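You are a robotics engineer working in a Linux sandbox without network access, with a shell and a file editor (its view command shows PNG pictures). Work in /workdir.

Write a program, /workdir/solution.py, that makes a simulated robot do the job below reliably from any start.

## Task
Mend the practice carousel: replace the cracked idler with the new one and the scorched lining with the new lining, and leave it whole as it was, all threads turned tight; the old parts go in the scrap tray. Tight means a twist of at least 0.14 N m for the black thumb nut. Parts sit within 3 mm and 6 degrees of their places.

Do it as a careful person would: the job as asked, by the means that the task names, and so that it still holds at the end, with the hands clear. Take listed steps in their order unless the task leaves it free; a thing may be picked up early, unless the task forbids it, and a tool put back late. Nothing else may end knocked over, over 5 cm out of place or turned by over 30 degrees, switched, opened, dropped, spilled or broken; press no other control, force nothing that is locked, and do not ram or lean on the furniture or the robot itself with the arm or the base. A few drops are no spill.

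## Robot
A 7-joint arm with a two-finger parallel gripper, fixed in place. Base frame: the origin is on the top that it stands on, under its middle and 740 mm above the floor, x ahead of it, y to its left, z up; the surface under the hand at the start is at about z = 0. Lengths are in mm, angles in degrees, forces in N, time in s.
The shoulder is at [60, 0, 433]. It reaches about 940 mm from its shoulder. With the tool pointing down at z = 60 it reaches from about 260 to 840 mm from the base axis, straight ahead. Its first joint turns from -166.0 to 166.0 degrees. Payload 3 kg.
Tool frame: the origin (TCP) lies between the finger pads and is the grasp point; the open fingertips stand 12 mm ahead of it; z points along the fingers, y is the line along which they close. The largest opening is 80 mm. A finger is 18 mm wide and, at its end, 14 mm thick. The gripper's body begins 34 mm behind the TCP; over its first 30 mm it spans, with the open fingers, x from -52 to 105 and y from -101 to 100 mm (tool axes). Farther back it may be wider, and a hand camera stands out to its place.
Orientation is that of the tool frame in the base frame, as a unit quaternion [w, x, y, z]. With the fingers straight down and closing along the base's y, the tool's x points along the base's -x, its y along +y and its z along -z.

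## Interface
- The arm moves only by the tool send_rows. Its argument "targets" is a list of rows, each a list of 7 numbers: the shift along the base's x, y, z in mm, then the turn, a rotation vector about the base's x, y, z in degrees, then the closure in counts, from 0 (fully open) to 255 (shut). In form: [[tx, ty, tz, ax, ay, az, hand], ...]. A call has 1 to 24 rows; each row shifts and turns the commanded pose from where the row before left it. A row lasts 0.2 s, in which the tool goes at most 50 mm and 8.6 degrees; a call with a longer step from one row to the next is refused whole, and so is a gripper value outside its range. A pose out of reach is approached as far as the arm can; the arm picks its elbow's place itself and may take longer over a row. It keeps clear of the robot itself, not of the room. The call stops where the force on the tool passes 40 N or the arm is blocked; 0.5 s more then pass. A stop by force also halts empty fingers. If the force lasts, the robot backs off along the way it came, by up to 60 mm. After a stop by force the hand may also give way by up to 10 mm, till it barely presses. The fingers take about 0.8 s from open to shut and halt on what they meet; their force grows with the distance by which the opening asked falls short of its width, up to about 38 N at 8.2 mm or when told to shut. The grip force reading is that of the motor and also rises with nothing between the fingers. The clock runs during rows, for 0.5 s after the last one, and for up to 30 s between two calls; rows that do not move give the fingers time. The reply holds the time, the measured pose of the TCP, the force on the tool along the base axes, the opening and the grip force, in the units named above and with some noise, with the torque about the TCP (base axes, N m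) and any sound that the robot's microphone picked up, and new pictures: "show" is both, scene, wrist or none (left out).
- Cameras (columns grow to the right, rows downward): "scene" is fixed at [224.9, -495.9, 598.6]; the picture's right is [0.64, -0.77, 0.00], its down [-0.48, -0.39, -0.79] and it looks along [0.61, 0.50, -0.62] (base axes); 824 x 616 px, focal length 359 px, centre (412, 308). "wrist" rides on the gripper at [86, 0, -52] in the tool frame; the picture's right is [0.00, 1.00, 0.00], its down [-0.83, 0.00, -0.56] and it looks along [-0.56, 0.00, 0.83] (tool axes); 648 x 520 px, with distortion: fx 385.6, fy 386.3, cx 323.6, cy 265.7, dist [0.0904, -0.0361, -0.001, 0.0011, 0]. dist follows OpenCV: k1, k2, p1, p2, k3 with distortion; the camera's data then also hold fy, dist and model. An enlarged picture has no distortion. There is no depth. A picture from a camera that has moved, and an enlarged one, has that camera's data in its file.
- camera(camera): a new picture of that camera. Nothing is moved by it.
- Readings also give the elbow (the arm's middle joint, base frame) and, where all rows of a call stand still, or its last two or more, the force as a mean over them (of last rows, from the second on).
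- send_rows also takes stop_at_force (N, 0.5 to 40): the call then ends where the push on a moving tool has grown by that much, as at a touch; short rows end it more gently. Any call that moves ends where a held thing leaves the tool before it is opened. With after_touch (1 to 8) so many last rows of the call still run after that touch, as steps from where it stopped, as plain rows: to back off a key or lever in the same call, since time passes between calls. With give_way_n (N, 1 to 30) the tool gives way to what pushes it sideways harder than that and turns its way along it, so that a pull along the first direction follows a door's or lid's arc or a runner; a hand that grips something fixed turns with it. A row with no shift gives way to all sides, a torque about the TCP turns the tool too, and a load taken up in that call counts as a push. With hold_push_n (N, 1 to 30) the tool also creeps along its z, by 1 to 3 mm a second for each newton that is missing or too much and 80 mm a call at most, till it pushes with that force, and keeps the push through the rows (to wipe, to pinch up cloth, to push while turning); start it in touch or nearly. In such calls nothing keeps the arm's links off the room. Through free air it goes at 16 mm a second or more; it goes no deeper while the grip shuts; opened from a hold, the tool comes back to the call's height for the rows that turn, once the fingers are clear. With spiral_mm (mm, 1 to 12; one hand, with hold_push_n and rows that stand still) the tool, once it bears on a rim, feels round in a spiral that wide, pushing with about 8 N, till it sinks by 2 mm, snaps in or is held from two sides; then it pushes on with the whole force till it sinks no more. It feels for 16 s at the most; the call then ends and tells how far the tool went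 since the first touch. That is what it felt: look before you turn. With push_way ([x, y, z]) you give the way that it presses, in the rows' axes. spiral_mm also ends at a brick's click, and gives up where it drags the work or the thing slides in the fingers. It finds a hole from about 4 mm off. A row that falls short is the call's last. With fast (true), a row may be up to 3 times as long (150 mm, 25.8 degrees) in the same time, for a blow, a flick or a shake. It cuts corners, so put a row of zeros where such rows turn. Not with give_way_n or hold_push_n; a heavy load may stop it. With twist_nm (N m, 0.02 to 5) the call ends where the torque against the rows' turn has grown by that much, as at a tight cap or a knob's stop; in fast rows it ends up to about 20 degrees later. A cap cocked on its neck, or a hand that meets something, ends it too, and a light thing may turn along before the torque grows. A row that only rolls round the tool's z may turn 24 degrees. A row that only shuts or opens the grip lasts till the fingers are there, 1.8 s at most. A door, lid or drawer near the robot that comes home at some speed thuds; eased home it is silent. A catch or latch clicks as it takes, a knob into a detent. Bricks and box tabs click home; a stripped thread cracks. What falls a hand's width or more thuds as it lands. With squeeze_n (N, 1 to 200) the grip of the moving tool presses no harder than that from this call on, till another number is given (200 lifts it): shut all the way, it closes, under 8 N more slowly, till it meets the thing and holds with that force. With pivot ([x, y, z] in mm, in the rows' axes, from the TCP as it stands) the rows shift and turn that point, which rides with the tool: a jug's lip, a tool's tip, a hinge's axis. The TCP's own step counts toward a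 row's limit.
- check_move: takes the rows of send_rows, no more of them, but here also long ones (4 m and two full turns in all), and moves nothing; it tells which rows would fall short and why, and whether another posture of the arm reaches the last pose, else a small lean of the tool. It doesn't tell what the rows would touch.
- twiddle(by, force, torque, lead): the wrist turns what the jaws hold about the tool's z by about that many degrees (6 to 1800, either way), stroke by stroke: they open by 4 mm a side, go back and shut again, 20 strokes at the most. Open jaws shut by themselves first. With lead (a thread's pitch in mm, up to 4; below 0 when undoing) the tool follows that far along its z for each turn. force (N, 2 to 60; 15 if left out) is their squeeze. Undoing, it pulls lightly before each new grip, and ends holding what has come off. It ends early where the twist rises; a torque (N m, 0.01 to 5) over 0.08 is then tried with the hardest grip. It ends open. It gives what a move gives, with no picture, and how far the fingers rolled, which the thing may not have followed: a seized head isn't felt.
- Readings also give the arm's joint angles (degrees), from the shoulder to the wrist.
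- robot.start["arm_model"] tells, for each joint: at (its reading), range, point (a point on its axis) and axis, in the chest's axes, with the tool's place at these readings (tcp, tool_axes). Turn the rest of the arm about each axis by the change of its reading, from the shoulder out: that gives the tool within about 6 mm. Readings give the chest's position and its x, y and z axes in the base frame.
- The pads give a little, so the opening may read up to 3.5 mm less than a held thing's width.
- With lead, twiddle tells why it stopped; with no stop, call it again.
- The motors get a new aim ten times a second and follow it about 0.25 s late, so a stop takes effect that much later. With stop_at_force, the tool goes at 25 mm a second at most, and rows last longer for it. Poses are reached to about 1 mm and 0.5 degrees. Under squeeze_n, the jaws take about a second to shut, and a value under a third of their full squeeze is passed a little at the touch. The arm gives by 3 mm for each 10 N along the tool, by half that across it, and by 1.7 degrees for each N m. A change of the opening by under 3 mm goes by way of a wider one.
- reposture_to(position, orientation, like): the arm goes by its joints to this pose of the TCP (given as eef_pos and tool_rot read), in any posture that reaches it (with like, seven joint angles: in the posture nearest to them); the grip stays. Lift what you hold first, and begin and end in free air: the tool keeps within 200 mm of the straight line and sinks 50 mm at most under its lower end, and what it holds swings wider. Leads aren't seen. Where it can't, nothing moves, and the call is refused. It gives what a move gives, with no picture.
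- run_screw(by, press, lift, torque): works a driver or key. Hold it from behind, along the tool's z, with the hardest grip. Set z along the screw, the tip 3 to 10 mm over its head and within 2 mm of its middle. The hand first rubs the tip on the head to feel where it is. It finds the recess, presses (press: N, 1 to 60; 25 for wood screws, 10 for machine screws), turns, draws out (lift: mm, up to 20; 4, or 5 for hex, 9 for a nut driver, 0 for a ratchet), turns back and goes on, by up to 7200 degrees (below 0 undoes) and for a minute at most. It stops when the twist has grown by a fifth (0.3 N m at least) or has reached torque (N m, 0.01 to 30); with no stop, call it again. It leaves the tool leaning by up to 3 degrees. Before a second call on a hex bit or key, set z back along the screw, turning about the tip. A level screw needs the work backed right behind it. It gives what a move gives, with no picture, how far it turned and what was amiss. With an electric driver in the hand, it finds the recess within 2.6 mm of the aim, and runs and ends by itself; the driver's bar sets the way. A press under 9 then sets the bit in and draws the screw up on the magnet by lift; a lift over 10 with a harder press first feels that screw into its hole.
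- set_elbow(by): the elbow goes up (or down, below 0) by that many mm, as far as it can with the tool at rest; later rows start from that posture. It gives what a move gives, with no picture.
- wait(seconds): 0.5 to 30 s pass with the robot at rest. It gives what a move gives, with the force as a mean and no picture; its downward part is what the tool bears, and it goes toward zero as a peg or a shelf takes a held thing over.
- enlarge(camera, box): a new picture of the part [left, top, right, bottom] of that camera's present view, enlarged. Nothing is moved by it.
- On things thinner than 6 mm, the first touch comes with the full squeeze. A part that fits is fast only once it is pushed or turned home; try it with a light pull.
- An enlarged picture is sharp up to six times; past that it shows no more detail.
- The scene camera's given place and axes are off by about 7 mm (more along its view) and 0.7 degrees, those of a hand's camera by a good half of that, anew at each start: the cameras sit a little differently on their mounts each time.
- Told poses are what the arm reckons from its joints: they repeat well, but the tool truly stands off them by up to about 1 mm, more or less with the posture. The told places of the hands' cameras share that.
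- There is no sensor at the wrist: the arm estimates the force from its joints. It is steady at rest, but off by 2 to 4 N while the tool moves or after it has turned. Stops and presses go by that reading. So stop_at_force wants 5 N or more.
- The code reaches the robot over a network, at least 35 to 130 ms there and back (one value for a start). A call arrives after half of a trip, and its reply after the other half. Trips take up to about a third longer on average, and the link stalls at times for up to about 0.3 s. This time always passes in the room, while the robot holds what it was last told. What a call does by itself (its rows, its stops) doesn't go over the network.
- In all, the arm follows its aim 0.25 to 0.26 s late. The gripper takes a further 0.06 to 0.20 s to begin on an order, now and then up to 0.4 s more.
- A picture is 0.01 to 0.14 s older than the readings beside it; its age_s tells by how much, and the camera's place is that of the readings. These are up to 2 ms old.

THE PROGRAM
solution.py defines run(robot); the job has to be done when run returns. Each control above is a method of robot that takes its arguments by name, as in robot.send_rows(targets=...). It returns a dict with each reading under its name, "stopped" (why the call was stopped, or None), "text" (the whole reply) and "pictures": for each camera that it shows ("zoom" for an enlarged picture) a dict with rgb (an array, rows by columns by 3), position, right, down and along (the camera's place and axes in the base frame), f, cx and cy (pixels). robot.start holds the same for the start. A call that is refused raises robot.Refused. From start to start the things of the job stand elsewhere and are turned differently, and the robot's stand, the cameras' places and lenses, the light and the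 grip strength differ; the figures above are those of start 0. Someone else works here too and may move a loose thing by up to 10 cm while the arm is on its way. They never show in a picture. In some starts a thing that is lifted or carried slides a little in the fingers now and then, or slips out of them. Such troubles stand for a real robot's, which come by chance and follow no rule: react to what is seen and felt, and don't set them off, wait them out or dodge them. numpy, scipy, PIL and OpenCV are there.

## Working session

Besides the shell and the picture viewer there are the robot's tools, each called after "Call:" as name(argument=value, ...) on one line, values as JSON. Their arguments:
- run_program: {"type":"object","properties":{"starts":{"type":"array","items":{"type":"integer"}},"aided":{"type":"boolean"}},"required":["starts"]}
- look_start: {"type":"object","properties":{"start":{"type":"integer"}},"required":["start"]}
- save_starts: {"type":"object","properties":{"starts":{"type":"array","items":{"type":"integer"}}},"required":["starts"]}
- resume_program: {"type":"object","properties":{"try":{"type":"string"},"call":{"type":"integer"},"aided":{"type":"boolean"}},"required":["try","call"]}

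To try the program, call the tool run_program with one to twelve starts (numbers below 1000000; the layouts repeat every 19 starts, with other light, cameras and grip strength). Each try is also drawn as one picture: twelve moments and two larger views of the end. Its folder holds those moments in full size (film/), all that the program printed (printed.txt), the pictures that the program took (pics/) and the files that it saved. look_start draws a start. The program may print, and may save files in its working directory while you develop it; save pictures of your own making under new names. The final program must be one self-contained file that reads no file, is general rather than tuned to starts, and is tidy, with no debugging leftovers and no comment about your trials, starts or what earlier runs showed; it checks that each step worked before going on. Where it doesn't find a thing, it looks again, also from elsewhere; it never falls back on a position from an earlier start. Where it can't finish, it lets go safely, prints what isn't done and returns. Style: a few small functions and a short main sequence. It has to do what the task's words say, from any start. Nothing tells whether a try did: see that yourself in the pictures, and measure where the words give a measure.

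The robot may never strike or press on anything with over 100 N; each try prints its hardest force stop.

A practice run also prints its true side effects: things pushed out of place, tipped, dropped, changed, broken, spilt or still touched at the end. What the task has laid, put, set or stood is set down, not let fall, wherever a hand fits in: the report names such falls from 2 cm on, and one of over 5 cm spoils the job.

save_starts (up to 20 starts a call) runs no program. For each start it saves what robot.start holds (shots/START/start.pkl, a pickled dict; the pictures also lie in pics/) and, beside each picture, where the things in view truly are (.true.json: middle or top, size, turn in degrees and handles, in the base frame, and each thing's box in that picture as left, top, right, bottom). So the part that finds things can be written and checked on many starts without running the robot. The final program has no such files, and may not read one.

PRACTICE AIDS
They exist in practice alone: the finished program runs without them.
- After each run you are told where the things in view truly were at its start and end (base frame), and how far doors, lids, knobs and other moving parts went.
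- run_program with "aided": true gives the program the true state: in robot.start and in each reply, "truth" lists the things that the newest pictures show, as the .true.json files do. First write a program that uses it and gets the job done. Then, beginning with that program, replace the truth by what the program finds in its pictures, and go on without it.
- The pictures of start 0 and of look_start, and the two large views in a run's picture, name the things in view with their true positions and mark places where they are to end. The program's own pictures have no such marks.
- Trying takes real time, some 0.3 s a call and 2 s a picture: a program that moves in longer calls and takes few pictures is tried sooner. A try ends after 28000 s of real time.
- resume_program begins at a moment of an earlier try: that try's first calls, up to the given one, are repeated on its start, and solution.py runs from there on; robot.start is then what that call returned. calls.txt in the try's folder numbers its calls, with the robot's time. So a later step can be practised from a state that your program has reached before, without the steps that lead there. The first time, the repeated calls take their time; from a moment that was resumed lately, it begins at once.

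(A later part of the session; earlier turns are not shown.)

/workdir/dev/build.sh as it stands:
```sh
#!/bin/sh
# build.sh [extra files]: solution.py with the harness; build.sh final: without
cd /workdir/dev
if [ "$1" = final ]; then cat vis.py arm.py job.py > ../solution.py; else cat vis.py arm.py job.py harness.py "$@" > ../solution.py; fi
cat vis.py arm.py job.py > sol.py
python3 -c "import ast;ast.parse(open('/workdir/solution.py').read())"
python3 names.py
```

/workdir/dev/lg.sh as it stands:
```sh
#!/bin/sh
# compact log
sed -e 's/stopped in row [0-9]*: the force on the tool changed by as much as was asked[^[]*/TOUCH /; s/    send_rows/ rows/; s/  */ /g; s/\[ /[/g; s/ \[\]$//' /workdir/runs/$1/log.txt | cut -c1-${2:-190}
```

Call:
run_program(starts=[42,43,59,60,62,64], aided=true)

```text
start 42: the program ran to its end; ended at 1278 s after 600 calls; force stops 0; side effects: none; picture: runs/030_start42/film.png
truly, at the start (base frame, mm): new idler middle [732.0, 162.0, 12.0], turned -121.0 degrees; new lining middle [611.0, 201.0, 22.0], turned -3.0 degrees; carousel disc middle [450.0, 330.0, 86.0], turned 0.0 degrees; black thumb nut middle [450.0, 330.0, 108.0], turned 0.0 degrees; scrap tray top [720.0, 410.0, 4.0], turned 0.0 degrees; spares board middle [649.0, 199.0, 13.0], turned -3.0 degrees
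truly, at the end (base frame, mm): carousel disc middle [450.0, 330.0, 86.0], turned 1.0 degrees; black thumb nut middle [450.0, 330.0, 108.0], turned -92.0 degrees; cracked idler middle [747.0, 400.0, 11.0], turned 30.0 degrees; scorched lining middle [692.0, 410.0, 8.0], turned 44.0 degrees; scrap tray top [721.0, 410.0, 4.0], turned 0.0 degrees; leaflet middle [340.0, 572.0, 133.0], turned -3.0 degrees; spares board middle [649.0, 199.0, 13.0], turned -3.0 degrees; scrap tray middle [721.0, 410.0, 15.0], turned 0.0 degrees
[1272s #599] The carousel is mended.

start 43: the program ran to its end; ended at 1433 s after 656 calls; force stops 1, the hardest at 40 N; side effects: none; picture: runs/030_start43/film.png
truly, at the start (base frame, mm): new idler middle [805.0, 141.0, 7.0], turned -107.0 degrees; new lining middle [683.0, 194.0, 22.0], turned -18.0 degrees; carousel disc middle [500.0, 280.0, 86.0], turned 0.0 degrees; black thumb nut middle [500.0, 280.0, 108.0], turned 0.0 degrees; scrap tray top [770.0, 360.0, 4.0], turned 0.0 degrees
truly, at the end (base frame, mm): carousel disc middle [500.0, 280.0, 86.0], turned 1.0 degrees; black thumb nut middle [500.0, 280.0, 108.0], turned -19.0 degrees; cracked idler middle [784.0, 354.0, 11.0], turned 25.0 degrees; scorched lining middle [729.0, 362.0, 8.0], turned 39.0 degrees; scrap tray top [770.0, 361.0, 4.0], turned 0.0 degrees; leaflet middle [549.0, 555.0, 133.0], turned 1.0 degrees; spares board middle [719.0, 182.0, 13.0], turned -18.0 degrees; scrap tray middle [770.0, 361.0, 15.0], turned 0.0 degrees
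[1427s #655] The carousel is mended.

start 59: the program ran to its end; ended at 1272 s after 599 calls; force stops 0; side effects: none; picture: runs/030_start59/film.png
truly, at the start (base frame, mm): new idler middle [872.0, 162.0, 7.0], turned -148.0 degrees; new lining middle [703.0, 95.0, 22.0], turned 20.0 degrees; carousel disc middle [500.0, 180.0, 86.0], turned 0.0 degrees; black thumb nut middle [500.0, 180.0, 108.0], turned 0.0 degrees; scrap tray top [770.0, 260.0, 4.0], turned 0.0 degrees; leaflet middle [440.0, 410.0, 133.0], turned -2.0 degrees; scrap tray middle [770.0, 260.0, 15.0], turned 0.0 degrees
truly, at the end (base frame, mm): carousel disc middle [500.0, 180.0, 86.0], turned -6.0 degrees; black thumb nut middle [500.0, 180.0, 108.0], turned 118.0 degrees; cracked idler middle [798.0, 260.0, 11.0], turned 34.0 degrees; scorched lining middle [743.0, 261.0, 8.0], turned 40.0 degrees; scrap tray top [772.0, 259.0, 4.0], turned 0.0 degrees; leaflet middle [440.0, 410.0, 133.0], turned -2.0 degrees; spares board middle [738.0, 108.0, 13.0], turned 20.0 degrees; scrap tray middle [772.0, 259.0, 15.0], turned 0.0 degrees
[1266s #598] The carousel is mended.

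start 60: the program ran to its end; ended at 1390 s after 621 calls; force stops 0; side effects: none; picture: runs/030_start60/film.png
truly, at the start (base frame, mm): new idler middle [619.0, 153.0, 12.0], turned 72.0 degrees; new lining middle [524.0, 74.0, 22.0], turned 16.0 degrees; carousel disc middle [350.0, 230.0, 86.0], turned 0.0 degrees; black thumb nut middle [350.0, 230.0, 108.0], turned 0.0 degrees; scrap tray top [620.0, 310.0, 4.0], turned 0.0 degrees; leaflet middle [380.0, 504.0, 133.0], turned 4.0 degrees; spares board middle [561.0, 85.0, 13.0], turned 16.0 degrees; scrap tray middle [620.0, 310.0, 15.0], turned 0.0 degrees
truly, at the end (base frame, mm): carousel disc middle [350.0, 230.0, 86.0], turned -2.0 degrees; black thumb nut middle [350.0, 230.0, 108.0], turned -82.0 degrees; cracked idler middle [647.0, 309.0, 11.0], turned 27.0 degrees; scorched lining middle [594.0, 311.0, 8.0], turned 37.0 degrees; scrap tray top [621.0, 311.0, 4.0], turned 0.0 degrees; leaflet middle [380.0, 504.0, 133.0], turned 4.0 degrees; spares board middle [561.0, 85.0, 13.0], turned 16.0 degrees; scrap tray middle [621.0, 311.0, 15.0], turned 0.0 degrees
[1384s #620] The carousel is mended.

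start 62: the program ran to its end; ended at 1168 s after 522 calls; force stops 0; side effects: none; picture: runs/030_start62/film.png
truly, at the start (base frame, mm): new idler middle [805.0, 141.0, 7.0], turned -107.0 degrees; new lining middle [683.0, 194.0, 22.0], turned -18.0 degrees; carousel disc middle [500.0, 280.0, 86.0], turned 0.0 degrees; black thumb nut middle [500.0, 280.0, 108.0], turned 0.0 degrees; scrap tray top [770.0, 360.0, 4.0], turned 0.0 degrees; spares board middle [719.0, 182.0, 13.0], turned -18.0 degrees; leaflet middle [549.0, 555.0, 133.0], turned 1.0 degrees; scrap tray middle [770.0, 360.0, 15.0], turned 0.0 degrees
truly, at the end (base frame, mm): carousel disc middle [500.0, 280.0, 86.0], turned 1.0 degrees; black thumb nut middle [500.0, 280.0, 108.0], turned -88.0 degrees; cracked idler middle [793.0, 352.0, 11.0], turned -143.0 degrees; scorched lining middle [735.0, 361.0, 8.0], turned 39.0 degrees; scrap tray top [771.0, 360.0, 4.0], turned 0.0 degrees; leaflet middle [549.0, 555.0, 133.0], turned 1.0 degrees; spares board middle [719.0, 182.0, 13.0], turned -18.0 degrees; scrap tray middle [771.0, 360.0, 15.0], turned 0.0 degrees
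[1162s #521] The carousel is mended.

start 64: the program ran to its end; ended at 1172 s after 540 calls; force stops 0; side effects: none; picture: runs/030_start64/film.png
truly, at the start (base frame, mm): new idler middle [777.0, 183.0, 7.0], turned 38.0 degrees; new lining middle [593.0, 179.0, 22.0], turned -8.0 degrees; carousel disc middle [400.0, 280.0, 86.0], turned 0.0 degrees; black thumb nut middle [400.0, 280.0, 108.0], turned 0.0 degrees; scrap tray top [629.0, 337.0, 4.0], turned -179.0 degrees
truly, at the end (base frame, mm): carousel disc middle [400.0, 280.0, 86.0], turned 7.0 degrees; black thumb nut middle [400.0, 280.0, 108.0], turned 35.0 degrees; cracked idler middle [658.0, 336.0, 11.0], turned 30.0 degrees; scorched lining middle [603.0, 335.0, 8.0], turned 45.0 degrees; scrap tray top [629.0, 337.0, 4.0], turned -179.0 degrees; leaflet middle [414.0, 579.0, 133.0], turned 0.0 degrees; scrap tray middle [629.0, 337.0, 15.0], turned -179.0 degrees; spares board middle [631.0, 174.0, 13.0], turned -8.0 degrees
[1166s #539] The carousel is mended.
```

```bash
cd /workdir/dev; for s in 42 43 59 60 62 64; do echo == $s; ./lg.sh 030_start$s 150 | grep "INJECT\|PRINT\|PARK disc\|PARK thumb\|passed\|40 N" | cut -c1-120; done; ./lg.sh 030_start43 260 | grep -B6 -A4 "stopped in\|passe" | head -50
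```

```text
== 42
 360.3 #98 PARK thumb nut [418.9 172.5 14.5] hold [-0.7 0.3 5.8]
 404.5 #122 PARK disc [501.3 45.8 22.5] hold [0.5 -0.1 9.2]
 702.4 #304 PRINT Trying again: the new idler didn't go down its pin.
 984.3 #503 INJECT thumb nut
 986.5 #504 PRINT Trying again: the thumb nut slipped out of the fingers.
1027.5 #526 PARK thumb nut [454.0 109.6 16.8] hold [4.0 0.1 8.2]
1272.0 #599 PRINT The carousel is mended.
== 43
 353.8 #105 INJECT thumb nut
 356.6 #106 PRINT Trying again: the thumb nut slipped out of the fingers.
 656.2 #230 PARK thumb nut [539.8 77.9 16.2] hold [-0.4 -0.5 4.8]
 704.4 #257 PARK disc [231.9 349.0 21.6] hold [0.1 0.5 8.6]
 739.8 #282 rows [499.7 281.7 78.5] w 64.8 F [-0.4, -0.3, 0.0] stopped in row 10: the force on the tool passed its limit
1139.3 #559 INJECT thumb nut
1141.5 #560 PRINT Trying again: the thumb nut slipped out of the fingers.
1187.5 #584 PARK thumb nut [583.8 93.0 16.8] hold [-4.8 -0.3 7.8]
1426.8 #655 PRINT The carousel is mended.
== 59
 369.7 #103 PARK thumb nut [454.9 24.8 16.5] hold [0.0 -0.2 6.3]
 412.8 #130 PARK disc [583.5 -56.9 21.8] hold [-0.0 0.4 8.5]
 867.1 #429 INJECT thumb nut
 869.4 #430 PRINT Trying again: the thumb nut slipped out of the fingers.
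 887.0 #442 PRINT Trying again: the arm didn't get to [473.0 83.0 39.0]: TOUCH 
 925.5 #466 PARK disc [551.1 -54.3 23.2] hold [-0.4 -0.5 8.2]
 971.9 #494 PARK thumb nut [710.3 -23.6 15.2] hold [-0.5 0.3 6.5]
1266.4 #598 PRINT The carousel is mended.
== 60
 364.3 #94 INJECT thumb nut
 366.5 #95 PRINT Trying again: the thumb nut slipped out of the fingers.
 398.8 #117 PRINT Trying again: something keeps the fingers from the thumb nut.
 453.1 #146 PARK disc [-47.2 376.3 21.6] hold [-0.2 -0.3 8.6]
 505.4 #172 PARK thumb nut [528.5 183.7 19.6] hold [-0.5 0.2 12.1]
1013.8 #492 INJECT thumb nut
1016.2 #493 PRINT Trying again: the thumb nut slipped out of the fingers.
1091.3 #523 PARK thumb nut [458.2 -22.2 16.7] hold [3.9 -0.3 7.4]
1137.0 #547 PARK thumb nut [454.2 -6.1 16.6] hold [0.5 -0.2 5.5]
1383.9 #620 PRINT The carousel is mended.
== 62
 370.7 #101 PARK thumb nut [441.4 125.7 14.0] hold [0.3 0.1 6.1]
 415.0 #125 PARK disc [570.5 27.7 21.8] hold [0.3 0.1 8.6]
 878.3 #440 INJECT thumb nut
 880.7 #441 PRINT Trying again: the thumb nut slipped out of the fingers.
 922.2 #462 PARK thumb nut [537.7 74.6 17.0] hold [4.2 -0.5 7.7]
1162.3 #521 PRINT The carousel is mended.
== 64
 365.1 #104 PARK thumb nut [436.6 123.9 13.9] hold [0.1 -0.8 6.2]
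 409.7 #130 PARK disc [533.7 -4.8 21.5] hold [-0.3 0.2 8.3]
 864.8 #440 INJECT thumb nut
 867.2 #441 PRINT Trying again: the thumb nut slipped out of the fingers.
 912.7 #465 PARK thumb nut [453.8 74.4 16.0] hold [-4.7 0.7 8.0]
1166.0 #539 PRINT The carousel is mended.
 690.7 #252 roomiest disc [232.0 348.9 13.0] 64 0 3.7 0.5s
 703.3 #256 rows [232.0 348.8 21.6] w 39.8 F [0.1, -2.2, -0.5] TOUCH
 704.4 #257 PARK disc [231.9 349.0 21.6] hold [0.1 0.5 8.6]
 711.0 #262 inspect disc [232.0 348.9 13.0] -> [230.3 350.9 12.7] tilt 0.5 sc 0.83 | err [-1.7 1.9 -0.3] ttilt 0 0.8s
 716.8 #267 inspect thumb nut [545.3 80.3 9.1] -> [545.5 80.4 9.9] tilt 1.7 sc 0.76 | err [-0.5 1.4 1.9] ttilt 0 3.4s
 723.7 #272 inspect scorched lining [500.0 280.9 69.0] -> [499.5 282.2 68.4] tilt 0.7 sc 0.77 | err [-0.5 2.2 -0.6] ttilt 0 2.3s
 739.8 #282 rows [499.7 281.7 78.5] w 64.8 F [-0.4, -0.3, 0.0] stopped in row 10: the force on the tool passed its limit at 40 N (the readings are from after the stop); the commanded pose is now the measured one
 740.5 #283 straddle scorched lining [499.6 282.0 68.6] tilt 0.0 sc 0.71 | err [-0.4 2.0 -0.4] ttilt 0 tcp [499.6 282.0 79.6]
 742.9 #285 grip scorched lining [499.6 281.5 79.5] 53.0 39.8 [66.0 43.0 -28.0 125.0 50.0 24.0 -2.0]
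 750.3 #291 inspect scrap tray [770.0 364.4 15.0] -> [765.5 362.2 15.0] tilt 0.0 sc 0.74 | err [-4.5 2.2 -0.0] ttilt 0 0.7s
 750.3 #291 roomiest scorched lining [729.5 361.9 8.0] 38 3 0.4 1.3s
--
 880.9 #377 inspect new idler [807.9 141.4 4.8] -> [805.5 142.9 7.9] tilt 0.3 sc 0.97 | err [0.5 1.9 0.9] ttilt 0 2.6s
 880.9 #377 roomiest new idler [805.5 142.9 7.9] -14 0 0.5 0.2s
 896.2 #385 straddle new idler [804.9 142.8 8.7] tilt 0.0 sc 0.90 | err [-0.1 1.8 1.7] ttilt 0 tcp [805.5 142.3 17.3]
 898.1 #387 grip new idler [804.8 143.1 17.5] 35.0 39.8 [26.0 84.0 -30.0 50.0 38.0 54.0 12.0]
 905.9 #394 held new idler was [0.7 0.3 8.6] now [0.7 1.2 9.3] seen [0.2 1.1 9.6] [544.9 282.9 139.4] tilt 0.2 sc 0.52 | err [-1.1 1.9 0.4] ttilt 0
 918.5 #404 rows [546.0 281.6 70.6] w 35.0 F [0.4, 0.7, 0.2] TOUCH
 925.3 #405 rows [544.2 280.7 55.8] w 35.0 F [1.0, 0.6, 0.6] stopped in row 10: it sank and bears again, or is held from two sides; the commanded pose is now the measured one
 926.7 #406 MOUNT new idler [544.2 280.7 55.8] hold [0.7 1.2 9.3]
 933.0 #411 inspect new idler [545.0 281.9 46.0] -> [544.4 281.8 46.4] tilt 0.7 sc 0.93 | err [-0.6 1.8 0.4] ttilt 0 2.1s
 938.7 #416 inspect idler cap [437.7 129.8 3.9] -> [437.7 129.3 3.6] tilt 5.3 sc 0.95 | err [-1.3 3.3 -3.4] ttilt 0 2.7s
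 938.7 #416 roomiest idler cap [437.7 129.3 3.6] 79 0 1.2 0.1s
 955.2 #426 straddle idler cap [438.2 127.0 8.2] tilt 0.0 sc 0.82 | err [-0.8 1.0 1.2] ttilt 0 tcp [439.0 126.9 15.7]
 957.1 #428 grip idler cap [438.7 127.2 15.7] 16.5 40.1 [20.0 42.0 4.0 143.0 33.0 -6.0 -88.0]
 964.2 #434 held idler cap was [0.1 0.8 7.5] now [0.1 0.8 7.5] seen [3.2 0.8 7.8] [542.1 282.9 140.7] tilt 0.2 sc 0.31 | err [-1.9 0.9 0.7] ttilt 0
 976.3 #444 rows [545.0 280.7 77.5] w 16.5 F [-0.6, -0.5, 1.7] TOUCH
 979.0 #445 rows [547.1 280.8 69.8] w 16.5 F [0.2, 0.8, 2.2] stopped in row 10: it sank and bears again, or is held from two sides; the commanded pose is now the measured one ['heard: snap']
 983.0 #447 MOUNT idler cap [547.0 280.8 69.8] hold [0.1 0.8 7.5]
 990.6 #454 inspect idler cap [545.0 281.9 61.0] -> [544.9 282.0 60.4] tilt 4.5 sc 0.96 | err [-0.1 2.0 -0.6] ttilt 0 2.2s
 995.6 #458 inspect new lining [691.0 197.4 7.4] -> [682.4 195.9 22.1] tilt 0.9 sc 0.92 | err [-0.6 1.9 0.1] ttilt 0 2.0s
 995.6 #458 roomiest new lining [682.4 195.9 22.1] -3 0 0.4 0.1s
--
1051.6 #499 inspect disc [230.3 350.9 12.7] -> [230.8 350.9 12.5] tilt 0.6 sc 0.84 | err [-1.2 1.9 -0.5] ttilt 0 0.7s
1051.6 #499 roomiest disc [230.8 350.9 12.5] 64 0 0.0 0.1s
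1069.7 #511 straddle disc [231.6 350.7 13.3] tilt 0.0 sc 0.81 | err [-0.4 1.7 0.3] ttilt 0 tcp [231.7 350.2 22.2]
1072.7 #514 grip disc [231.4 350.2 21.8] 39.8 40.1 [64.0 40.0 3.0 146.0 14.0 -7.0 -13.0]
1080.2 #521 held disc was [-0.4 0.3 8.9] now [-0.4 0.8 10.1] seen [1.5 0.9 8.8] [498.2 281.4 138.7] tilt 0.4 sc 0.77 | err [-0.8 1.4 -0.3] ttilt 0
1091.9 #531 rows [500.7 280.0 113.4] w 39.8 F [0.9, 0.3, -3.0] TOUCH
1100.6 #532 rows [500.6 280.8 95.3] w 39.8 F [1.4, -0.7, -2.9] stopped in row 10: it sank and bears again, or is held from two sides; the commanded pose is now the measured one
1101.5 #533 MOUNT disc [500.7 281.0 95.4] hold [-0.4 0.8 10.1]
1107.9 #538 inspect disc [500.0 280.9 86.0] -> [499.4 282.0 86.4] tilt 0.4 sc 0.90 | err [-0.6 2.0 0.4] ttilt 0 0.7s
1111.9 #542 inspect thumb nut [545.5 80.4 9.9] -> [545.7 79.8 9.7] tilt 2.2 sc 0.74 | err [-0.3 0.8 1.7] ttilt 0 3.5s
1111.9 #542 roomiest thumb nut [545.7 79.8 9.7] 9 0 0.0 0.1s
--
1239.4 #627 inspect thumb nut [500.0 280.9 114.0] -> [500.4 280.6 114.5] tilt 0.6 sc 0.58 | err [0.4 0.6 0.5] ttilt 0 3.8s
1259.8 #641 straddle thumb nut [499.8 281.5 113.4] tilt 0.0 sc 0.53 | err [-0.2 1.5 -0.6] ttilt 0 tcp [499.4 281.8 119.8]
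1322.7 #642 twiddle [500.0 280.0 117.0] w 36.8 F [-0.7, 2.8, -0.6] ['fingers rolled: 1010.0']
1383.4 #643 twiddle [500.0 279.8 113.6] w 35.8 F [-2.1, 3.7, 0.0] ['fingers rolled: 900.0']
1417.2 #644 twiddle [500.6 279.8 113.6] w 35.8 F [0.6, -1.4, -0.1] the twist at the wrist rose to the torque asked for ['fingers rolled: 235.0']
```

```bash
cd /workdir/dev; for r in ../runs/0{22,23,24,25,26,28,29,30}_*; do ./lg.sh $(basename $r) 200 | grep -B1 -m1 "straddle scorched" | tr '\n' ' ' | sed -E 's/.*(rows \[[^]]*\]).* straddle scorched lining (\[[^]]*\]).*tcp/\1 \2/; s/.*inspect.* straddle scorched lining (\[[^]]*\]).*tcp/- \1/' | awk '{print $1, $(NF-3), $NF}' | tr -d ']' | tr '\n' ';'; done; echo; grep -l "passed its limit" ../runs/0[23]*/log.txt; echo; ./lg.sh 030_start43 200 | sed -n '13,40p'; ./lg.sh 030_start42 200 | grep -B9 -A14 "go down its pin"
```

```text
- 69.2 79.9;405.5 tcp 32.2;- 68.2 78.4;- 68.9 77.8;- 69.5 79.4;- 69.4 79.6;- 68.7 77.7;- 68.1 77.7;- 68.4 78.2;- 69.2 79.3;- 69.0 78.7;- 69.2 78.8;- 69.3 79.5;- 69.2 79.8;- 69.1 79.5;- 69.3 79.2;- 69.1 78.2;- 68.9 78.8;- 68.9 78.4;- 69.1 79.6;- 69.0 78.1;- 69.2 78.8;- 69.3 79.3;- 69.3 79.1;- 69.4 79.1;- 69.1 78.9;- 69.2 78.9;- 69.5 79.2;- 69.2 78.9;- 69.8 79.2;- 69.3 78.3;- 69.4 78.6;- 69.3 78.5;- 69.0 78.1;- 68.9 78.4;- 69.1 78.5;- 69.6 79.2;- 69.5 78.7;- 69.2 78.6;- 68.8 78.7;- 69.0 78.5;- 69.1 78.5;- 69.2 79.2;- 69.2 79.0;- 69.3 78.6;- 69.2 78.0;- 69.0 77.8;- 69.3 78.8;- 68.8 78.5;- 69.3 78.8;- 69.1 78.4;- 69.0 78.4;- 69.4 80.1;- 69.3 78.8;- 69.4 78.4;- 68.8 78.7;- 69.6 78.2;rows 68.6 79.6;- 69.0 78.6;- 68.9 77.8;- 69.2 79.2;- 69.1 78.1;
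../runs/022_start3/log.txt
../runs/024_start12/log.txt
../runs/024_start54/log.txt
../runs/030_start43/log.txt

 353.8 #105 INJECT thumb nut
 356.6 #106 PRINT Trying again: the thumb nut slipped out of the fingers.
 361.9 #110 inspect thumb nut [461.0 180.2 8.0] -> [453.4 203.9 12.2] tilt 50.3 sc 0.25 | err [347.4 -292.1 0.2] ttilt 90 3.8s
 366.6 #112 cands thumb nut ['[448.7 194.6 74.2] tilt 59.5 sc 0.38 | err [342.7 -301.4 62.2] ttilt 90', '[409.9 240.7 46.0] tilt 117.5 sc 0.37 | err [303.9 -255.3 34.0] ttilt 90'] 13.2s
 382.1 #117 inspect thumb nut [448.7 194.6 74.2] -> [424.2 191.0 76.9] tilt 115.0 sc 0.42 | err [318.2 -305.0 64.9] ttilt 90 2.9s
 402.3 #129 cands thumb nut ['[612.5 470.2 29.4] tilt 54.0 sc 0.37 | err [506.5 -25.8 17.4] ttilt 90', '[559.7 199.8 59.9] tilt 95.2 sc 0.33 | err [453.7 -296.2 47.9] ttilt 90', '[473.3 210.1 16.0] ti
 427.0 #134 inspect thumb nut [612.5 470.2 29.4] -> [614.8 477.7 26.6] tilt 65.9 sc 0.25 | err [508.8 -18.3 14.6] ttilt 90 3.7s
 435.0 #139 inspect thumb nut [559.7 199.8 59.9] -> [584.9 197.8 55.5] tilt 116.3 sc 0.38 | err [478.9 -298.2 43.5] ttilt 90 2.7s
 457.6 #153 cands thumb nut ['[674.4 474.6 26.5] tilt 121.4 sc 0.37 | err [568.4 -21.4 14.5] ttilt 90', '[617.4 478.6 25.6] tilt 90.6 sc 0.34 | err [511.4 -17.4 13.6] ttilt 90', '[569.7 207.9 71.6] ti
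 482.3 #157 inspect thumb nut [674.4 474.6 26.5] -> [669.2 497.7 12.8] tilt 132.0 sc 0.28 | err [563.2 1.7 0.8] ttilt 90 3.0s
 487.1 #161 inspect thumb nut [617.4 478.6 25.6] -> [616.7 479.0 22.2] tilt 66.5 sc 0.29 | err [510.7 -17.0 10.2] ttilt 90 3.2s
 494.6 #166 inspect thumb nut [569.7 207.9 71.6] -> [586.4 197.0 58.6] tilt 114.4 sc 0.37 | err [480.4 -299.0 46.6] ttilt 90 3.4s
 518.0 #180 cands thumb nut ['[415.5 262.2 16.0] tilt 51.8 sc 0.33 | err [309.5 -233.8 4.0] ttilt 90', '[453.7 195.3 77.6] tilt 129.2 sc 0.33 | err [347.7 -300.7 65.6] ttilt 90', '[525.3 176.5 34.3] t
 548.4 #185 inspect thumb nut [415.5 262.2 16.0] -> [389.1 274.1 15.9] tilt 77.1 sc 0.50 | err [283.1 -221.9 3.9] ttilt 90 3.8s
 554.9 #190 inspect thumb nut [453.7 195.3 77.6] -> [428.8 190.6 65.5] tilt 117.1 sc 0.37 | err [322.8 -305.4 53.5] ttilt 90 4.1s
 561.8 #195 inspect thumb nut [525.3 176.5 34.3] -> [523.8 182.4 45.8] tilt 62.0 sc 0.30 | err [417.8 -313.6 33.8] ttilt 90 4.0s
 586.8 #210 cands thumb nut ['[100.0 492.4 6.3] tilt 63.3 sc 0.71 | err [-6.0 -3.6 -5.7] ttilt 90', '[-10.0 701.7 14.5] tilt 115.3 sc 0.37 | err [-116.0 205.7 2.5] ttilt 90'] 26.3s
 616.4 #214 inspect thumb nut [100.0 492.4 6.3] -> [105.4 497.6 12.6] tilt 89.6 sc 0.62 | err [-0.6 1.6 0.6] ttilt 90 4.1s
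 616.4 #214 roomiest thumb nut [105.4 497.6 12.6] 40 0 32.6 0.2s
 636.3 #222 straddle thumb nut [105.2 497.6 12.0] tilt 90.2 sc 0.59 | err [-0.8 1.6 -0.0] ttilt 90 tcp [104.6 497.7 16.8]
 638.2 #224 grip thumb nut [104.6 497.7 16.7] 22.5 40.3 [94.0 46.0 -5.0 126.0 26.0 8.0 26.0]
 639.7 #225 roomiest thumb nut [536.0 76.9 8.0] 9 50 0.2 0.0s
 655.2 #229 rows [539.7 77.9 16.2] w 22.5 F [-0.4, 0.2, 1.3] TOUCH
 656.2 #230 PARK thumb nut [539.8 77.9 16.2] hold [-0.4 -0.5 4.8]
 663.2 #235 inspect thumb nut [536.0 76.9 8.0] -> [545.3 80.3 9.1] tilt 4.5 sc 0.72 | err [-0.7 1.3 1.1] ttilt 0 3.7s
 670.0 #238 inspect disc [500.0 280.9 86.0] -> [499.6 281.7 86.3] tilt 0.5 sc 0.91 | err [-0.4 1.7 0.3] ttilt 0 0.8s
 685.6 #249 straddle disc [499.4 281.8 86.2] tilt 0.0 sc 0.84 | err [-0.6 1.8 0.2] ttilt 0 tcp [499.5 281.3 94.8]
 688.0 #251 grip disc [499.6 281.0 94.8] 39.8 39.0 [59.0 38.0 -21.0 127.0 38.0 22.0 6.0]
 625.1 #266 MOUNT new idler [247.5 352.3 15.4] hold [-0.6 -0.3 8.7]
 631.9 #271 inspect new idler [244.7 350.1 7.0] -> [244.4 349.4 6.9] tilt 0.1 sc 0.97 | err [-1.6 0.4 -0.1] ttilt 0 2.6s
 631.9 #271 roomiest new idler [244.4 349.4 6.9] 62 0 0.0 0.1s
 651.6 #283 straddle new idler [244.4 349.3 6.8] tilt 0.0 sc 0.93 | err [-1.6 0.3 -0.2] ttilt 0 tcp [244.2 349.9 15.5]
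 653.9 #285 grip new idler [244.3 349.9 15.4] 35.1 39.5 [61.0 42.0 -4.0 144.0 -25.0 -7.0 21.0]
 661.5 #292 held new idler was [0.5 -0.5 8.7] now [0.5 0.4 8.1] seen [1.1 0.5 7.7] [492.5 331.0 140.9] tilt 0.1 sc 0.63 | err [-1.5 -0.0 -0.1] ttilt 0
 673.4 #302 rows [495.1 329.9 80.1] w 35.1 F [0.5, -0.3, 2.8] TOUCH
 685.5 #303 rows [496.8 329.8 63.2] w 35.1 F [-1.5, 3.0, 1.0] stopped in row 10: it sank and bears again, or is held from two sides; the commanded pose is now the measured one
 702.4 #304 rows [495.9 330.0 58.2] w 35.1 F [7.2, -5.9, 7.9]
 702.4 #304 PRINT Trying again: the new idler didn't go down its pin.
 702.4 #304 roomiest new idler [260.7 334.1 7.0] 59 0 1.6 0.6s
 717.2 #310 rows [260.4 334.3 16.8] w 35.1 F [-2.7, 1.7, -1.2] TOUCH
 718.2 #311 PARK new idler [260.4 334.2 16.7] hold [0.5 0.4 8.1]
 724.1 #316 inspect new idler [260.7 334.1 7.0] -> [259.0 333.9 6.6] tilt 0.2 sc 0.97 | err [-1.0 -0.1 -0.4] ttilt 0 2.8s
 724.1 #316 roomiest new idler [259.0 333.9 6.6] 49 0 0.2 0.2s
 744.5 #328 straddle new idler [259.0 333.9 6.8] tilt 0.0 sc 0.96 | err [-1.0 -0.1 -0.2] ttilt 0 tcp [258.7 334.1 14.9]
 746.9 #330 grip new idler [258.7 334.1 14.8] 34.8 39.1 [59.0 42.0 -4.0 145.0 -21.0 -8.0 27.0]
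 754.2 #337 held new idler was [-0.1 -0.4 8.1] now [-0.1 0.5 7.7] seen [0.1 0.5 7.6] [493.3 330.1 140.7] tilt 0.2 sc 0.58 | err [-0.7 0.1 -0.3] ttilt 0
 762.3 #342 rows [494.1 330.1 79.0] w 34.8 F [-1.5, 0.3, 0.5] TOUCH
 770.3 #343 rows [494.5 330.1 53.7] w 34.8 F [-2.0, -2.7, 2.4] stopped in row 10: it sank and bears again, or is held from two sides; the commanded pose is now the measured one
 771.3 #344 MOUNT new idler [494.5 330.1 53.6] hold [-0.1 0.5 7.7]
 777.8 #349 inspect new idler [494.1 330.1 46.0] -> [493.8 330.5 45.9] tilt 0.1 sc 0.92 | err [-1.2 0.5 -0.1] ttilt 0 3.2s
 784.2 #354 inspect idler cap [514.2 194.4 4.2] -> [514.1 194.6 4.2] tilt 4.6 sc 0.95 | err [-1.9 1.6 -2.8] ttilt 0 3.3s
 784.2 #354 roomiest idler cap [514.1 194.6 4.2] 93 0 1.4 0.1s
```

```bash
cd /workdir/dev; for r in 022_start3 024_start12 024_start54; do ./lg.sh $r 170 | grep -B3 -A1 "passed its limit"; echo; done; for r in ../runs/0{26,28,29,30}_*; do ./lg.sh $(basename $r) 200 | grep -B1 "MOUNT new lining" | tail -2 | tr '\n' ' ' | sed -E 's/.*rows \[[-0-9.]* [-0-9.]* ([0-9.]*)\].* F \[.*, ([-0-9.]*)\] (.....).*hold \[[-0-9.]* [-0-9.]* ([-0-9.]*)\].*/\1 F\2 \3 h\4; /'; done; echo; sed -n '275,285p' ../runs/030_start43/calls.txt | cut -c1-250
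```

```text
 470.4 #185 grip idler cap [393.2 230.5 68.6] 16.5 42.8 [25.0 32.0 2.0 147.0 -34.0 2.0 76.0]
 473.2 #186 rows [393.5 229.2 117.4] w 16.5 F [0.5, 0.7, -1.5] ['heard: pop']
 473.2 #186 roomiest idler cap [464.2 -50.5 7.0] -7 0 0.0 0.6s
 486.0 #190 rows [463.7 -49.6 15.0] w 16.5 F [-0.8, 1.5, -1.2] stopped in row 13: the force on the tool passed its limit at 40 N (the readings are from after the stop); t
 486.9 #191 PARK idler cap [463.7 -49.5 14.9] hold [-0.6 -0.1 7.5]

 734.7 #357 roomiest idler cap [428.9 16.9 12.0] 28 0 17.4 0.0s
 748.9 #365 rows [428.7 18.0 23.2] w 29.9 F [-0.3, -1.5, 0.8] TOUCH
 749.8 #366 straddle idler cap [428.9 17.7 9.8] tilt 85.8 sc 0.86 | err [-1.1 0.7 0.8] ttilt 86 tcp [428.8 18.1 24.4]
 751.0 #367 rows [431.2 17.8 29.7] w 0.0 F [0.6, 1.0, 2.0] stopped in row 1: the force on the tool passed its limit at 40 N (the readings are from after the stop); the co
 753.0 #369 PRINT Trying again: the fingers didn't close round the idler cap.
--
 758.2 #374 roomiest idler cap [428.2 18.8 12.4] 23 0 18.6 0.0s
 774.9 #384 rows [428.0 20.0 23.3] w 29.9 F [-0.9, -1.0, 1.1] TOUCH
 775.7 #385 straddle idler cap [428.2 20.1 9.4] tilt 90.3 sc 0.88 | err [-0.8 0.1 0.4] ttilt 90 tcp [428.1 19.9 24.2]
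 777.0 #386 rows [429.1 19.6 29.7] w 0.0 F [-0.9, 0.3, 0.5] stopped in row 1: the force on the tool passed its limit at 40 N (the readings are from after the stop); the c
 779.8 #389 PRINT Trying again: the fingers didn't close round the idler cap.

 897.5 #492 PRINT Trying again: something keeps the fingers from the thumb nut.
 901.7 #497 inspect thumb nut [466.2 176.8 9.0] -> [465.7 177.6 6.8] tilt 0.8 sc 0.65 | err [0.7 -0.4 -1.2] ttilt 0 1.5s
 901.7 #497 roomiest thumb nut [465.7 177.6 6.8] 94 0 1.4 0.0s
 918.9 #512 rows [467.5 180.4 43.1] w 37.1 F [-0.1, 1.7, 4.5] stopped in row 1: the force on the tool passed its limit at 47 N (the readings are from after the stop); the
 920.0 #513 rows [467.9 180.5 43.2] w 37.1 F [0.0, 1.0, 4.1] TOUCH
--
 958.3 #548 PRINT Trying again: something keeps the fingers from the thumb nut.
 962.3 #553 inspect thumb nut [466.1 176.9 8.9] -> [465.8 177.4 7.2] tilt 0.4 sc 0.67 | err [0.8 -0.6 -0.8] ttilt 0 1.3s
 962.3 #553 roomiest thumb nut [465.8 177.4 7.2] 94 0 1.4 0.0s
 979.9 #569 rows [467.2 179.8 43.1] w 37.1 F [-0.5, 0.3, 5.6] stopped in row 2: the force on the tool passed its limit at 45 N (the readings are from after the stop); the
 980.7 #570 PRINT Trying again: something keeps the fingers from the thumb nut.
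--
1027.0 #608 PRINT Trying again: the arm didn't get to [466.0 177.0 39.0]: TOUCH 
1031.8 #614 inspect thumb nut [466.0 176.6 9.0] -> [465.5 176.9 7.1] tilt 6.8 sc 0.70 | err [0.5 -1.1 -0.9] ttilt 0 1.6s
1031.8 #614 roomiest thumb nut [465.5 176.9 7.1] 94 0 5.5 0.0s
1050.7 #631 rows [467.5 176.1 40.8] w 37.1 F [-1.5, -4.4, 0.9] stopped in row 3: the force on the tool passed its limit at 42 N (the readings are from after the stop); th
1051.5 #632 PRINT Trying again: something keeps the fingers from the thumb nut.

 693.3 #331 held new lining was [0.0 -0.3 8.9] now [0.0 0.5 8.9] seen [0.1 0.5 8.8] [622.2 -153.5 138.9] tilt 0.1 sc 0.83 | err [0.2 0.5 -0.1] ttilt 0  711.0 #343 MOUNT new lining [622.2 -154.8 78.0] hold [0.0 0.5 8.9] 79.2 F0.9 TOUCH h9.1; 78.4 F1.8 TOUCH h9.3; 79.0 F0.5 TOUCH h9.5; 78.2 F-0.1 TOUCH h8.5; 79.2 F0.2 TOUCH h9.9; 78.8 F1.5 TOUCH h9.2; 78.4 F0.1 TOUCH h9.0; 81.6 F1.1 TOUCH h12.9; 78.2 F0.5 TOUCH h9.2; 78.3 F1.1 stopp h8.9; 78.6 F-1.1 TOUCH h8.9; 77.9 F-0.7 TOUCH h8.8; 78.6 F-0.3 TOUCH h9.1; 1107.6 #573 held new lining was [0.1 -0.5 9.8] now [0.1 -1.1 9.6] seen [0.2 -1.1 9.6] [450.1 278.3 138.8] tilt 0.2 sc 0.75 | err [0.1 -0.7 -0.2] ttilt 0 1118.5 #578 MOUNT new lining [449.9 281.0 77.5] hold [0.1 -1.1 9.6] 79.0 F0.1 TOUCH h9.7; 79.2 F0.7 TOUCH h9.7; 79.4 F1.2 TOUCH h10.1; 78.1 F-0.9 TOUCH h8.2; 78.5 F0.9 TOUCH h8.9; 78.4 F0.2 TOUCH h8.9; 79.0 F1.6 TOUCH h9.8; 79.5 F2.1 stopp h11.6; 78.6 F1.2 TOUCH h8.8; 77.5 F0.6 TOUCH h8.1; 78.3 F1.0 TOUCH h9.3; 78.5 F2.9 TOUCH h8.6;  778.1 #372 held new lining was [-0.4 0.0 9.1] now [-0.4 1.0 9.4] seen [-0.9 1.0 9.8] [550.9 281.6 138.4] tilt 0.3 sc 0.81 | err [0.9 0.6 0.4] ttilt 0  789.1 #376 MOUNT new lining [550.7 279.9 78.9] hold [-0.4 1.0 9.4]  917.3 #450 held new lining was [-0.1 0.9 9.6] now [-0.1 -1.3 9.6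] seen [0.3 -1.3 9.3] [449.6 276.9 138.9] tilt 0.4 sc 0.68 | err [-0.4 -1.1 -0.1] ttilt 0  935.7 #463 MOUNT new lining [450.2 280.5 78.6] hold [-0.1 -1.3 9.6] 1299.6 #656 held new lining was [-0.1 0.1 9.9] now [-0.1 -1.3 9.5] seen [-0.5 -1.3 9.8] [398.6 127.7 138.9] tilt 0.1 sc 0.75 | err [-0.4 -1.3 -0.1] ttilt 0 1310.4 #661 MOUNT new lining [398.9 130.0 77.6] hold [-0.1 -1.3 9.5] 79.3 F2.1 TOUCH h9.4; 79.1 F0.1 TOUCH h9.7; 78.6 F1.0 TOUCH h8.8; 77.8 F-0.1 TOUCH h8.6; 78.2 F0.9 TOUCH h8.8; 78.7 F1.0 TOUCH h9.2; 
275 731.8 s send_rows
276 732.5 s send_rows
277 732.6 s camera
278 732.6 s enlarge
279 735.5 s send_rows
280 736.3 s send_rows
281 737.0 s send_rows
282 739.8 s send_rows
283 740.5 s send_rows
284 742.2 s send_rows
285 742.9 s send_rows
```

```bash
cd /workdir/dev; ./build.sh final; grep -n "truth\|pickle\|open(" ../solution.py | grep -v "arm.open\|self.open\|def open"; md5sum ../solution.py
```

```text
unused: [] long: [] lines 1048
55c5725f775a0b66d62e2baf9a1294da  ../solution.py
```

Call:
run_program(starts=[114,115,116,117,118,119,120,121,122,123])

```text
start 114: the program ran to its end; ended at 1103 s after 497 calls; force stops 0; side effects: none; picture: runs/031_start114/film.png
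truly, at the start (base frame, mm): new idler middle [702.0, -283.0, 7.0], turned 14.0 degrees; new lining middle [587.0, -318.0, 22.0], turned -30.0 degrees; carousel disc middle [622.0, -155.0, 86.0], turned -45.0 degrees; black thumb nut middle [622.0, -155.0, 108.0], turned -45.0 degrees; scrap tray top [870.0, -290.0, 4.0], turned -45.0 degrees; spares board middle [620.0, -337.0, 13.0], turned -30.0 degrees
truly, at the end (base frame, mm): carousel disc middle [622.0, -155.0, 86.0], turned -44.0 degrees; black thumb nut middle [622.0, -155.0, 108.0], turned 138.0 degrees; cracked idler middle [835.0, -260.0, 19.0], turned -19.0 degrees; scorched lining middle [837.0, -259.0, 8.0], turned -18.0 degrees; scrap tray top [865.0, -289.0, 4.0], turned -44.0 degrees; spares board middle [620.0, -337.0, 13.0], turned -30.0 degrees; leaflet middle [841.0, 35.0, 133.0], turned -48.0 degrees; scrap tray middle [865.0, -289.0, 15.0], turned -44.0 degrees
Trying again: the idler cap is no longer where it was.
The carousel is mended.

start 115: the program ran to its end; ended at 1069 s after 452 calls; force stops 0; side effects: none; picture: runs/031_start115/film.png
truly, at the start (base frame, mm): new idler middle [537.0, 106.0, 7.0], turned -77.0 degrees; new lining middle [684.0, 54.0, 22.0], turned 7.0 degrees; carousel disc middle [400.0, 130.0, 86.0], turned 0.0 degrees; black thumb nut middle [400.0, 130.0, 108.0], turned 0.0 degrees; scrap tray top [670.0, 210.0, 4.0], turned 0.0 degrees; spares board middle [721.0, 58.0, 13.0], turned 7.0 degrees
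truly, at the end (base frame, mm): carousel disc middle [400.0, 130.0, 86.0], turned -3.0 degrees; black thumb nut middle [400.0, 130.0, 108.0], turned -117.0 degrees; cracked idler middle [697.0, 211.0, 11.0], turned 18.0 degrees; scorched lining middle [645.0, 210.0, 8.0], turned 36.0 degrees; scrap tray top [670.0, 210.0, 4.0], turned 0.0 degrees; leaflet middle [400.0, 403.0, 133.0], turned -5.0 degrees; scrap tray middle [670.0, 210.0, 15.0], turned 0.0 degrees; spares board middle [721.0, 58.0, 13.0], turned 7.0 degrees
The carousel is mended.

start 116: the program ran to its end; ended at 1129 s after 508 calls; force stops 0; side effects: none; picture: runs/031_start116/film.png
truly, at the start (base frame, mm): new idler middle [872.0, 162.0, 7.0], turned -148.0 degrees; new lining middle [703.0, 95.0, 22.0], turned 20.0 degrees; carousel disc middle [500.0, 180.0, 86.0], turned 0.0 degrees; black thumb nut middle [500.0, 180.0, 108.0], turned 0.0 degrees; scrap tray top [770.0, 260.0, 4.0], turned 0.0 degrees; spares board middle [738.0, 108.0, 13.0], turned 20.0 degrees; leaflet middle [440.0, 410.0, 133.0], turned -2.0 degrees
truly, at the end (base frame, mm): carousel disc middle [500.0, 180.0, 86.0], turned 6.0 degrees; black thumb nut middle [500.0, 180.0, 108.0], turned -164.0 degrees; cracked idler middle [798.0, 258.0, 11.0], turned 20.0 degrees; scorched lining middle [743.0, 261.0, 8.0], turned 58.0 degrees; scrap tray top [771.0, 258.0, 4.0], turned 0.0 degrees; leaflet middle [440.0, 410.0, 133.0], turned -2.0 degrees; spares board middle [738.0, 108.0, 13.0], turned 20.0 degrees; scrap tray middle [771.0, 258.0, 15.0], turned 0.0 degrees
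The carousel is mended.

start 117: the program ran to its end; ended at 1109 s after 483 calls; force stops 0; side effects: none; picture: runs/031_start117/film.png
truly, at the start (base frame, mm): new idler middle [619.0, 153.0, 12.0], turned 72.0 degrees; new lining middle [524.0, 74.0, 22.0], turned 16.0 degrees; carousel disc middle [350.0, 230.0, 86.0], turned 0.0 degrees; black thumb nut middle [350.0, 230.0, 108.0], turned 0.0 degrees; scrap tray top [620.0, 310.0, 4.0], turned 0.0 degrees; leaflet middle [380.0, 504.0, 133.0], turned 4.0 degrees
truly, at the end (base frame, mm): carousel disc middle [350.0, 230.0, 86.0], turned -2.0 degrees; black thumb nut middle [350.0, 230.0, 108.0], turned 161.0 degrees; cracked idler middle [655.0, 310.0, 11.0], turned 28.0 degrees; scorched lining middle [593.0, 310.0, 8.0], turned 28.0 degrees; scrap tray top [620.0, 310.0, 4.0], turned 0.0 degrees; leaflet middle [380.0, 504.0, 133.0], turned 4.0 degrees; spares board middle [561.0, 85.0, 13.0], turned 16.0 degrees; scrap tray middle [620.0, 310.0, 15.0], turned 0.0 degrees
The carousel is mended.

start 118: the program ran to its end; ended at 1108 s after 508 calls; force stops 0; side effects: none; picture: runs/031_start118/film.png
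truly, at the start (base frame, mm): new idler middle [732.0, 162.0, 12.0], turned -121.0 degrees; new lining middle [611.0, 201.0, 22.0], turned -3.0 degrees; carousel disc middle [450.0, 330.0, 86.0], turned 0.0 degrees; black thumb nut middle [450.0, 330.0, 108.0], turned 0.0 degrees; scrap tray top [720.0, 410.0, 4.0], turned 0.0 degrees; leaflet middle [340.0, 572.0, 133.0], turned -3.0 degrees
truly, at the end (base frame, mm): carousel disc middle [450.0, 330.0, 86.0], turned 1.0 degrees; black thumb nut middle [450.0, 330.0, 108.0], turned 127.0 degrees; cracked idler middle [747.0, 402.0, 11.0], turned 31.0 degrees; scorched lining middle [692.0, 412.0, 8.0], turned 45.0 degrees; scrap tray top [720.0, 410.0, 4.0], turned 0.0 degrees; leaflet middle [340.0, 572.0, 133.0], turned -3.0 degrees; spares board middle [649.0, 199.0, 13.0], turned -3.0 degrees; scrap tray middle [720.0, 410.0, 15.0], turned 0.0 degrees
The carousel is mended.

start 119: the program ran to its end; ended at 1051 s after 464 calls; force stops 0; side effects: none; picture: runs/031_start119/film.png
truly, at the start (base frame, mm): new idler middle [805.0, 141.0, 7.0], turned -107.0 degrees; new lining middle [683.0, 194.0, 22.0], turned -18.0 degrees; carousel disc middle [500.0, 280.0, 86.0], turned 0.0 degrees; black thumb nut middle [500.0, 280.0, 108.0], turned 0.0 degrees; scrap tray top [770.0, 360.0, 4.0], turned 0.0 degrees
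truly, at the end (base frame, mm): carousel disc middle [500.0, 280.0, 86.0], turned -3.0 degrees; black thumb nut middle [500.0, 280.0, 108.0], turned 147.0 degrees; cracked idler middle [787.0, 350.0, 11.0], turned 26.0 degrees; scorched lining middle [734.0, 360.0, 8.0], turned 35.0 degrees; scrap tray top [770.0, 360.0, 4.0], turned 0.0 degrees; leaflet middle [549.0, 555.0, 133.0], turned 1.0 degrees; spares board middle [719.0, 182.0, 13.0], turned -18.0 degrees; scrap tray middle [770.0, 360.0, 15.0], turned 0.0 degrees
The carousel is mended.

start 120: the program ran to its end; ended at 1144 s after 515 calls; force stops 0; side effects: none; picture: runs/031_start120/film.png
truly, at the start (base frame, mm): new idler middle [766.0, 203.0, 14.0], turned -3.0 degrees; new lining middle [660.0, 180.0, 22.0], turned -12.0 degrees; carousel disc middle [400.0, 230.0, 86.0], turned 0.0 degrees; black thumb nut middle [400.0, 230.0, 108.0], turned 0.0 degrees; scrap tray top [670.0, 310.0, 4.0], turned 0.0 degrees; leaflet middle [309.0, 463.0, 133.0], turned 6.0 degrees
truly, at the end (base frame, mm): carousel disc middle [400.0, 230.0, 86.0], turned -1.0 degrees; black thumb nut middle [400.0, 230.0, 108.0], turned 169.0 degrees; cracked idler middle [697.0, 312.0, 11.0], turned 26.0 degrees; scorched lining middle [644.0, 312.0, 8.0], turned 37.0 degrees; scrap tray top [670.0, 310.0, 4.0], turned 0.0 degrees; leaflet middle [309.0, 463.0, 133.0], turned 6.0 degrees; scrap tray middle [670.0, 310.0, 15.0], turned 0.0 degrees; spares board middle [697.0, 172.0, 13.0], turned -12.0 degrees
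Trying again: the idler cap is no longer where it was.
The carousel is mended.

start 121: the program ran to its end; ended at 1031 s after 465 calls; force stops 0; side effects: none; picture: runs/031_start121/film.png
truly, at the start (base frame, mm): new idler middle [777.0, 183.0, 7.0], turned 38.0 degrees; new lining middle [593.0, 179.0, 22.0], turned -8.0 degrees; carousel disc middle [400.0, 280.0, 86.0], turned 0.0 degrees; black thumb nut middle [400.0, 280.0, 108.0], turned 0.0 degrees; scrap tray top [629.0, 337.0, 4.0], turned -179.0 degrees; spares board middle [631.0, 174.0, 13.0], turned -8.0 degrees
truly, at the end (base frame, mm): carousel disc middle [400.0, 280.0, 86.0], turned -1.0 degrees; black thumb nut middle [400.0, 280.0, 108.0], turned 164.0 degrees; cracked idler middle [655.0, 338.0, 11.0], turned 29.0 degrees; scorched lining middle [603.0, 335.0, 8.0], turned 41.0 degrees; scrap tray top [629.0, 337.0, 4.0], turned -179.0 degrees; leaflet middle [414.0, 579.0, 133.0], turned 0.0 degrees; scrap tray middle [629.0, 337.0, 15.0], turned -179.0 degrees; spares board middle [631.0, 174.0, 13.0], turned -8.0 degrees
The carousel is mended.

start 122: the program ran to its end; ended at 1168 s after 548 calls; force stops 0; side effects: none; picture: runs/031_start122/film.png
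truly, at the start (base frame, mm): new idler middle [811.0, 204.0, 14.0], turned -178.0 degrees; new lining middle [704.0, 155.0, 22.0], turned 25.0 degrees; carousel disc middle [450.0, 280.0, 86.0], turned 0.0 degrees; black thumb nut middle [450.0, 280.0, 108.0], turned 0.0 degrees; scrap tray top [720.0, 360.0, 4.0], turned 0.0 degrees; leaflet middle [339.0, 538.0, 133.0], turned -13.0 degrees
truly, at the end (base frame, mm): carousel disc middle [450.0, 280.0, 86.0], turned -3.0 degrees; black thumb nut middle [450.0, 280.0, 108.0], turned 161.0 degrees; cracked idler middle [747.0, 361.0, 11.0], turned 28.0 degrees; scorched lining middle [693.0, 362.0, 8.0], turned 37.0 degrees; scrap tray top [720.0, 360.0, 4.0], turned 0.0 degrees; leaflet middle [339.0, 540.0, 133.0], turned -13.0 degrees; scrap tray middle [720.0, 360.0, 15.0], turned 0.0 degrees; spares board middle [739.0, 171.0, 13.0], turned 25.0 degrees
Trying again: the new idler didn't go down its pin.
The carousel is mended.

start 123: the program ran to its end; ended at 1097 s after 507 calls; force stops 0; side effects: none; picture: runs/031_start123/film.png
truly, at the start (base frame, mm): new idler middle [800.0, 126.0, 14.0], turned -154.0 degrees; new lining middle [714.0, 146.0, 22.0], turned 17.0 degrees; carousel disc middle [550.0, 280.0, 86.0], turned 0.0 degrees; black thumb nut middle [550.0, 280.0, 108.0], turned 0.0 degrees; scrap tray top [820.0, 360.0, 4.0], turned 0.0 degrees; leaflet middle [559.0, 568.0, 133.0], turned 3.0 degrees
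truly, at the end (base frame, mm): carousel disc middle [550.0, 280.0, 86.0], turned 1.0 degrees; black thumb nut middle [550.0, 280.0, 108.0], turned 170.0 degrees; cracked idler middle [776.0, 360.0, 19.0], turned 27.0 degrees; scorched lining middle [776.0, 360.0, 8.0], turned 27.0 degrees; scrap tray top [819.0, 359.0, 4.0], turned 0.0 degrees; leaflet middle [559.0, 568.0, 133.0], turned 3.0 degrees; spares board middle [751.0, 158.0, 13.0], turned 17.0 degrees; scrap tray middle [819.0, 359.0, 15.0], turned 0.0 degrees
The carousel is mended.
```

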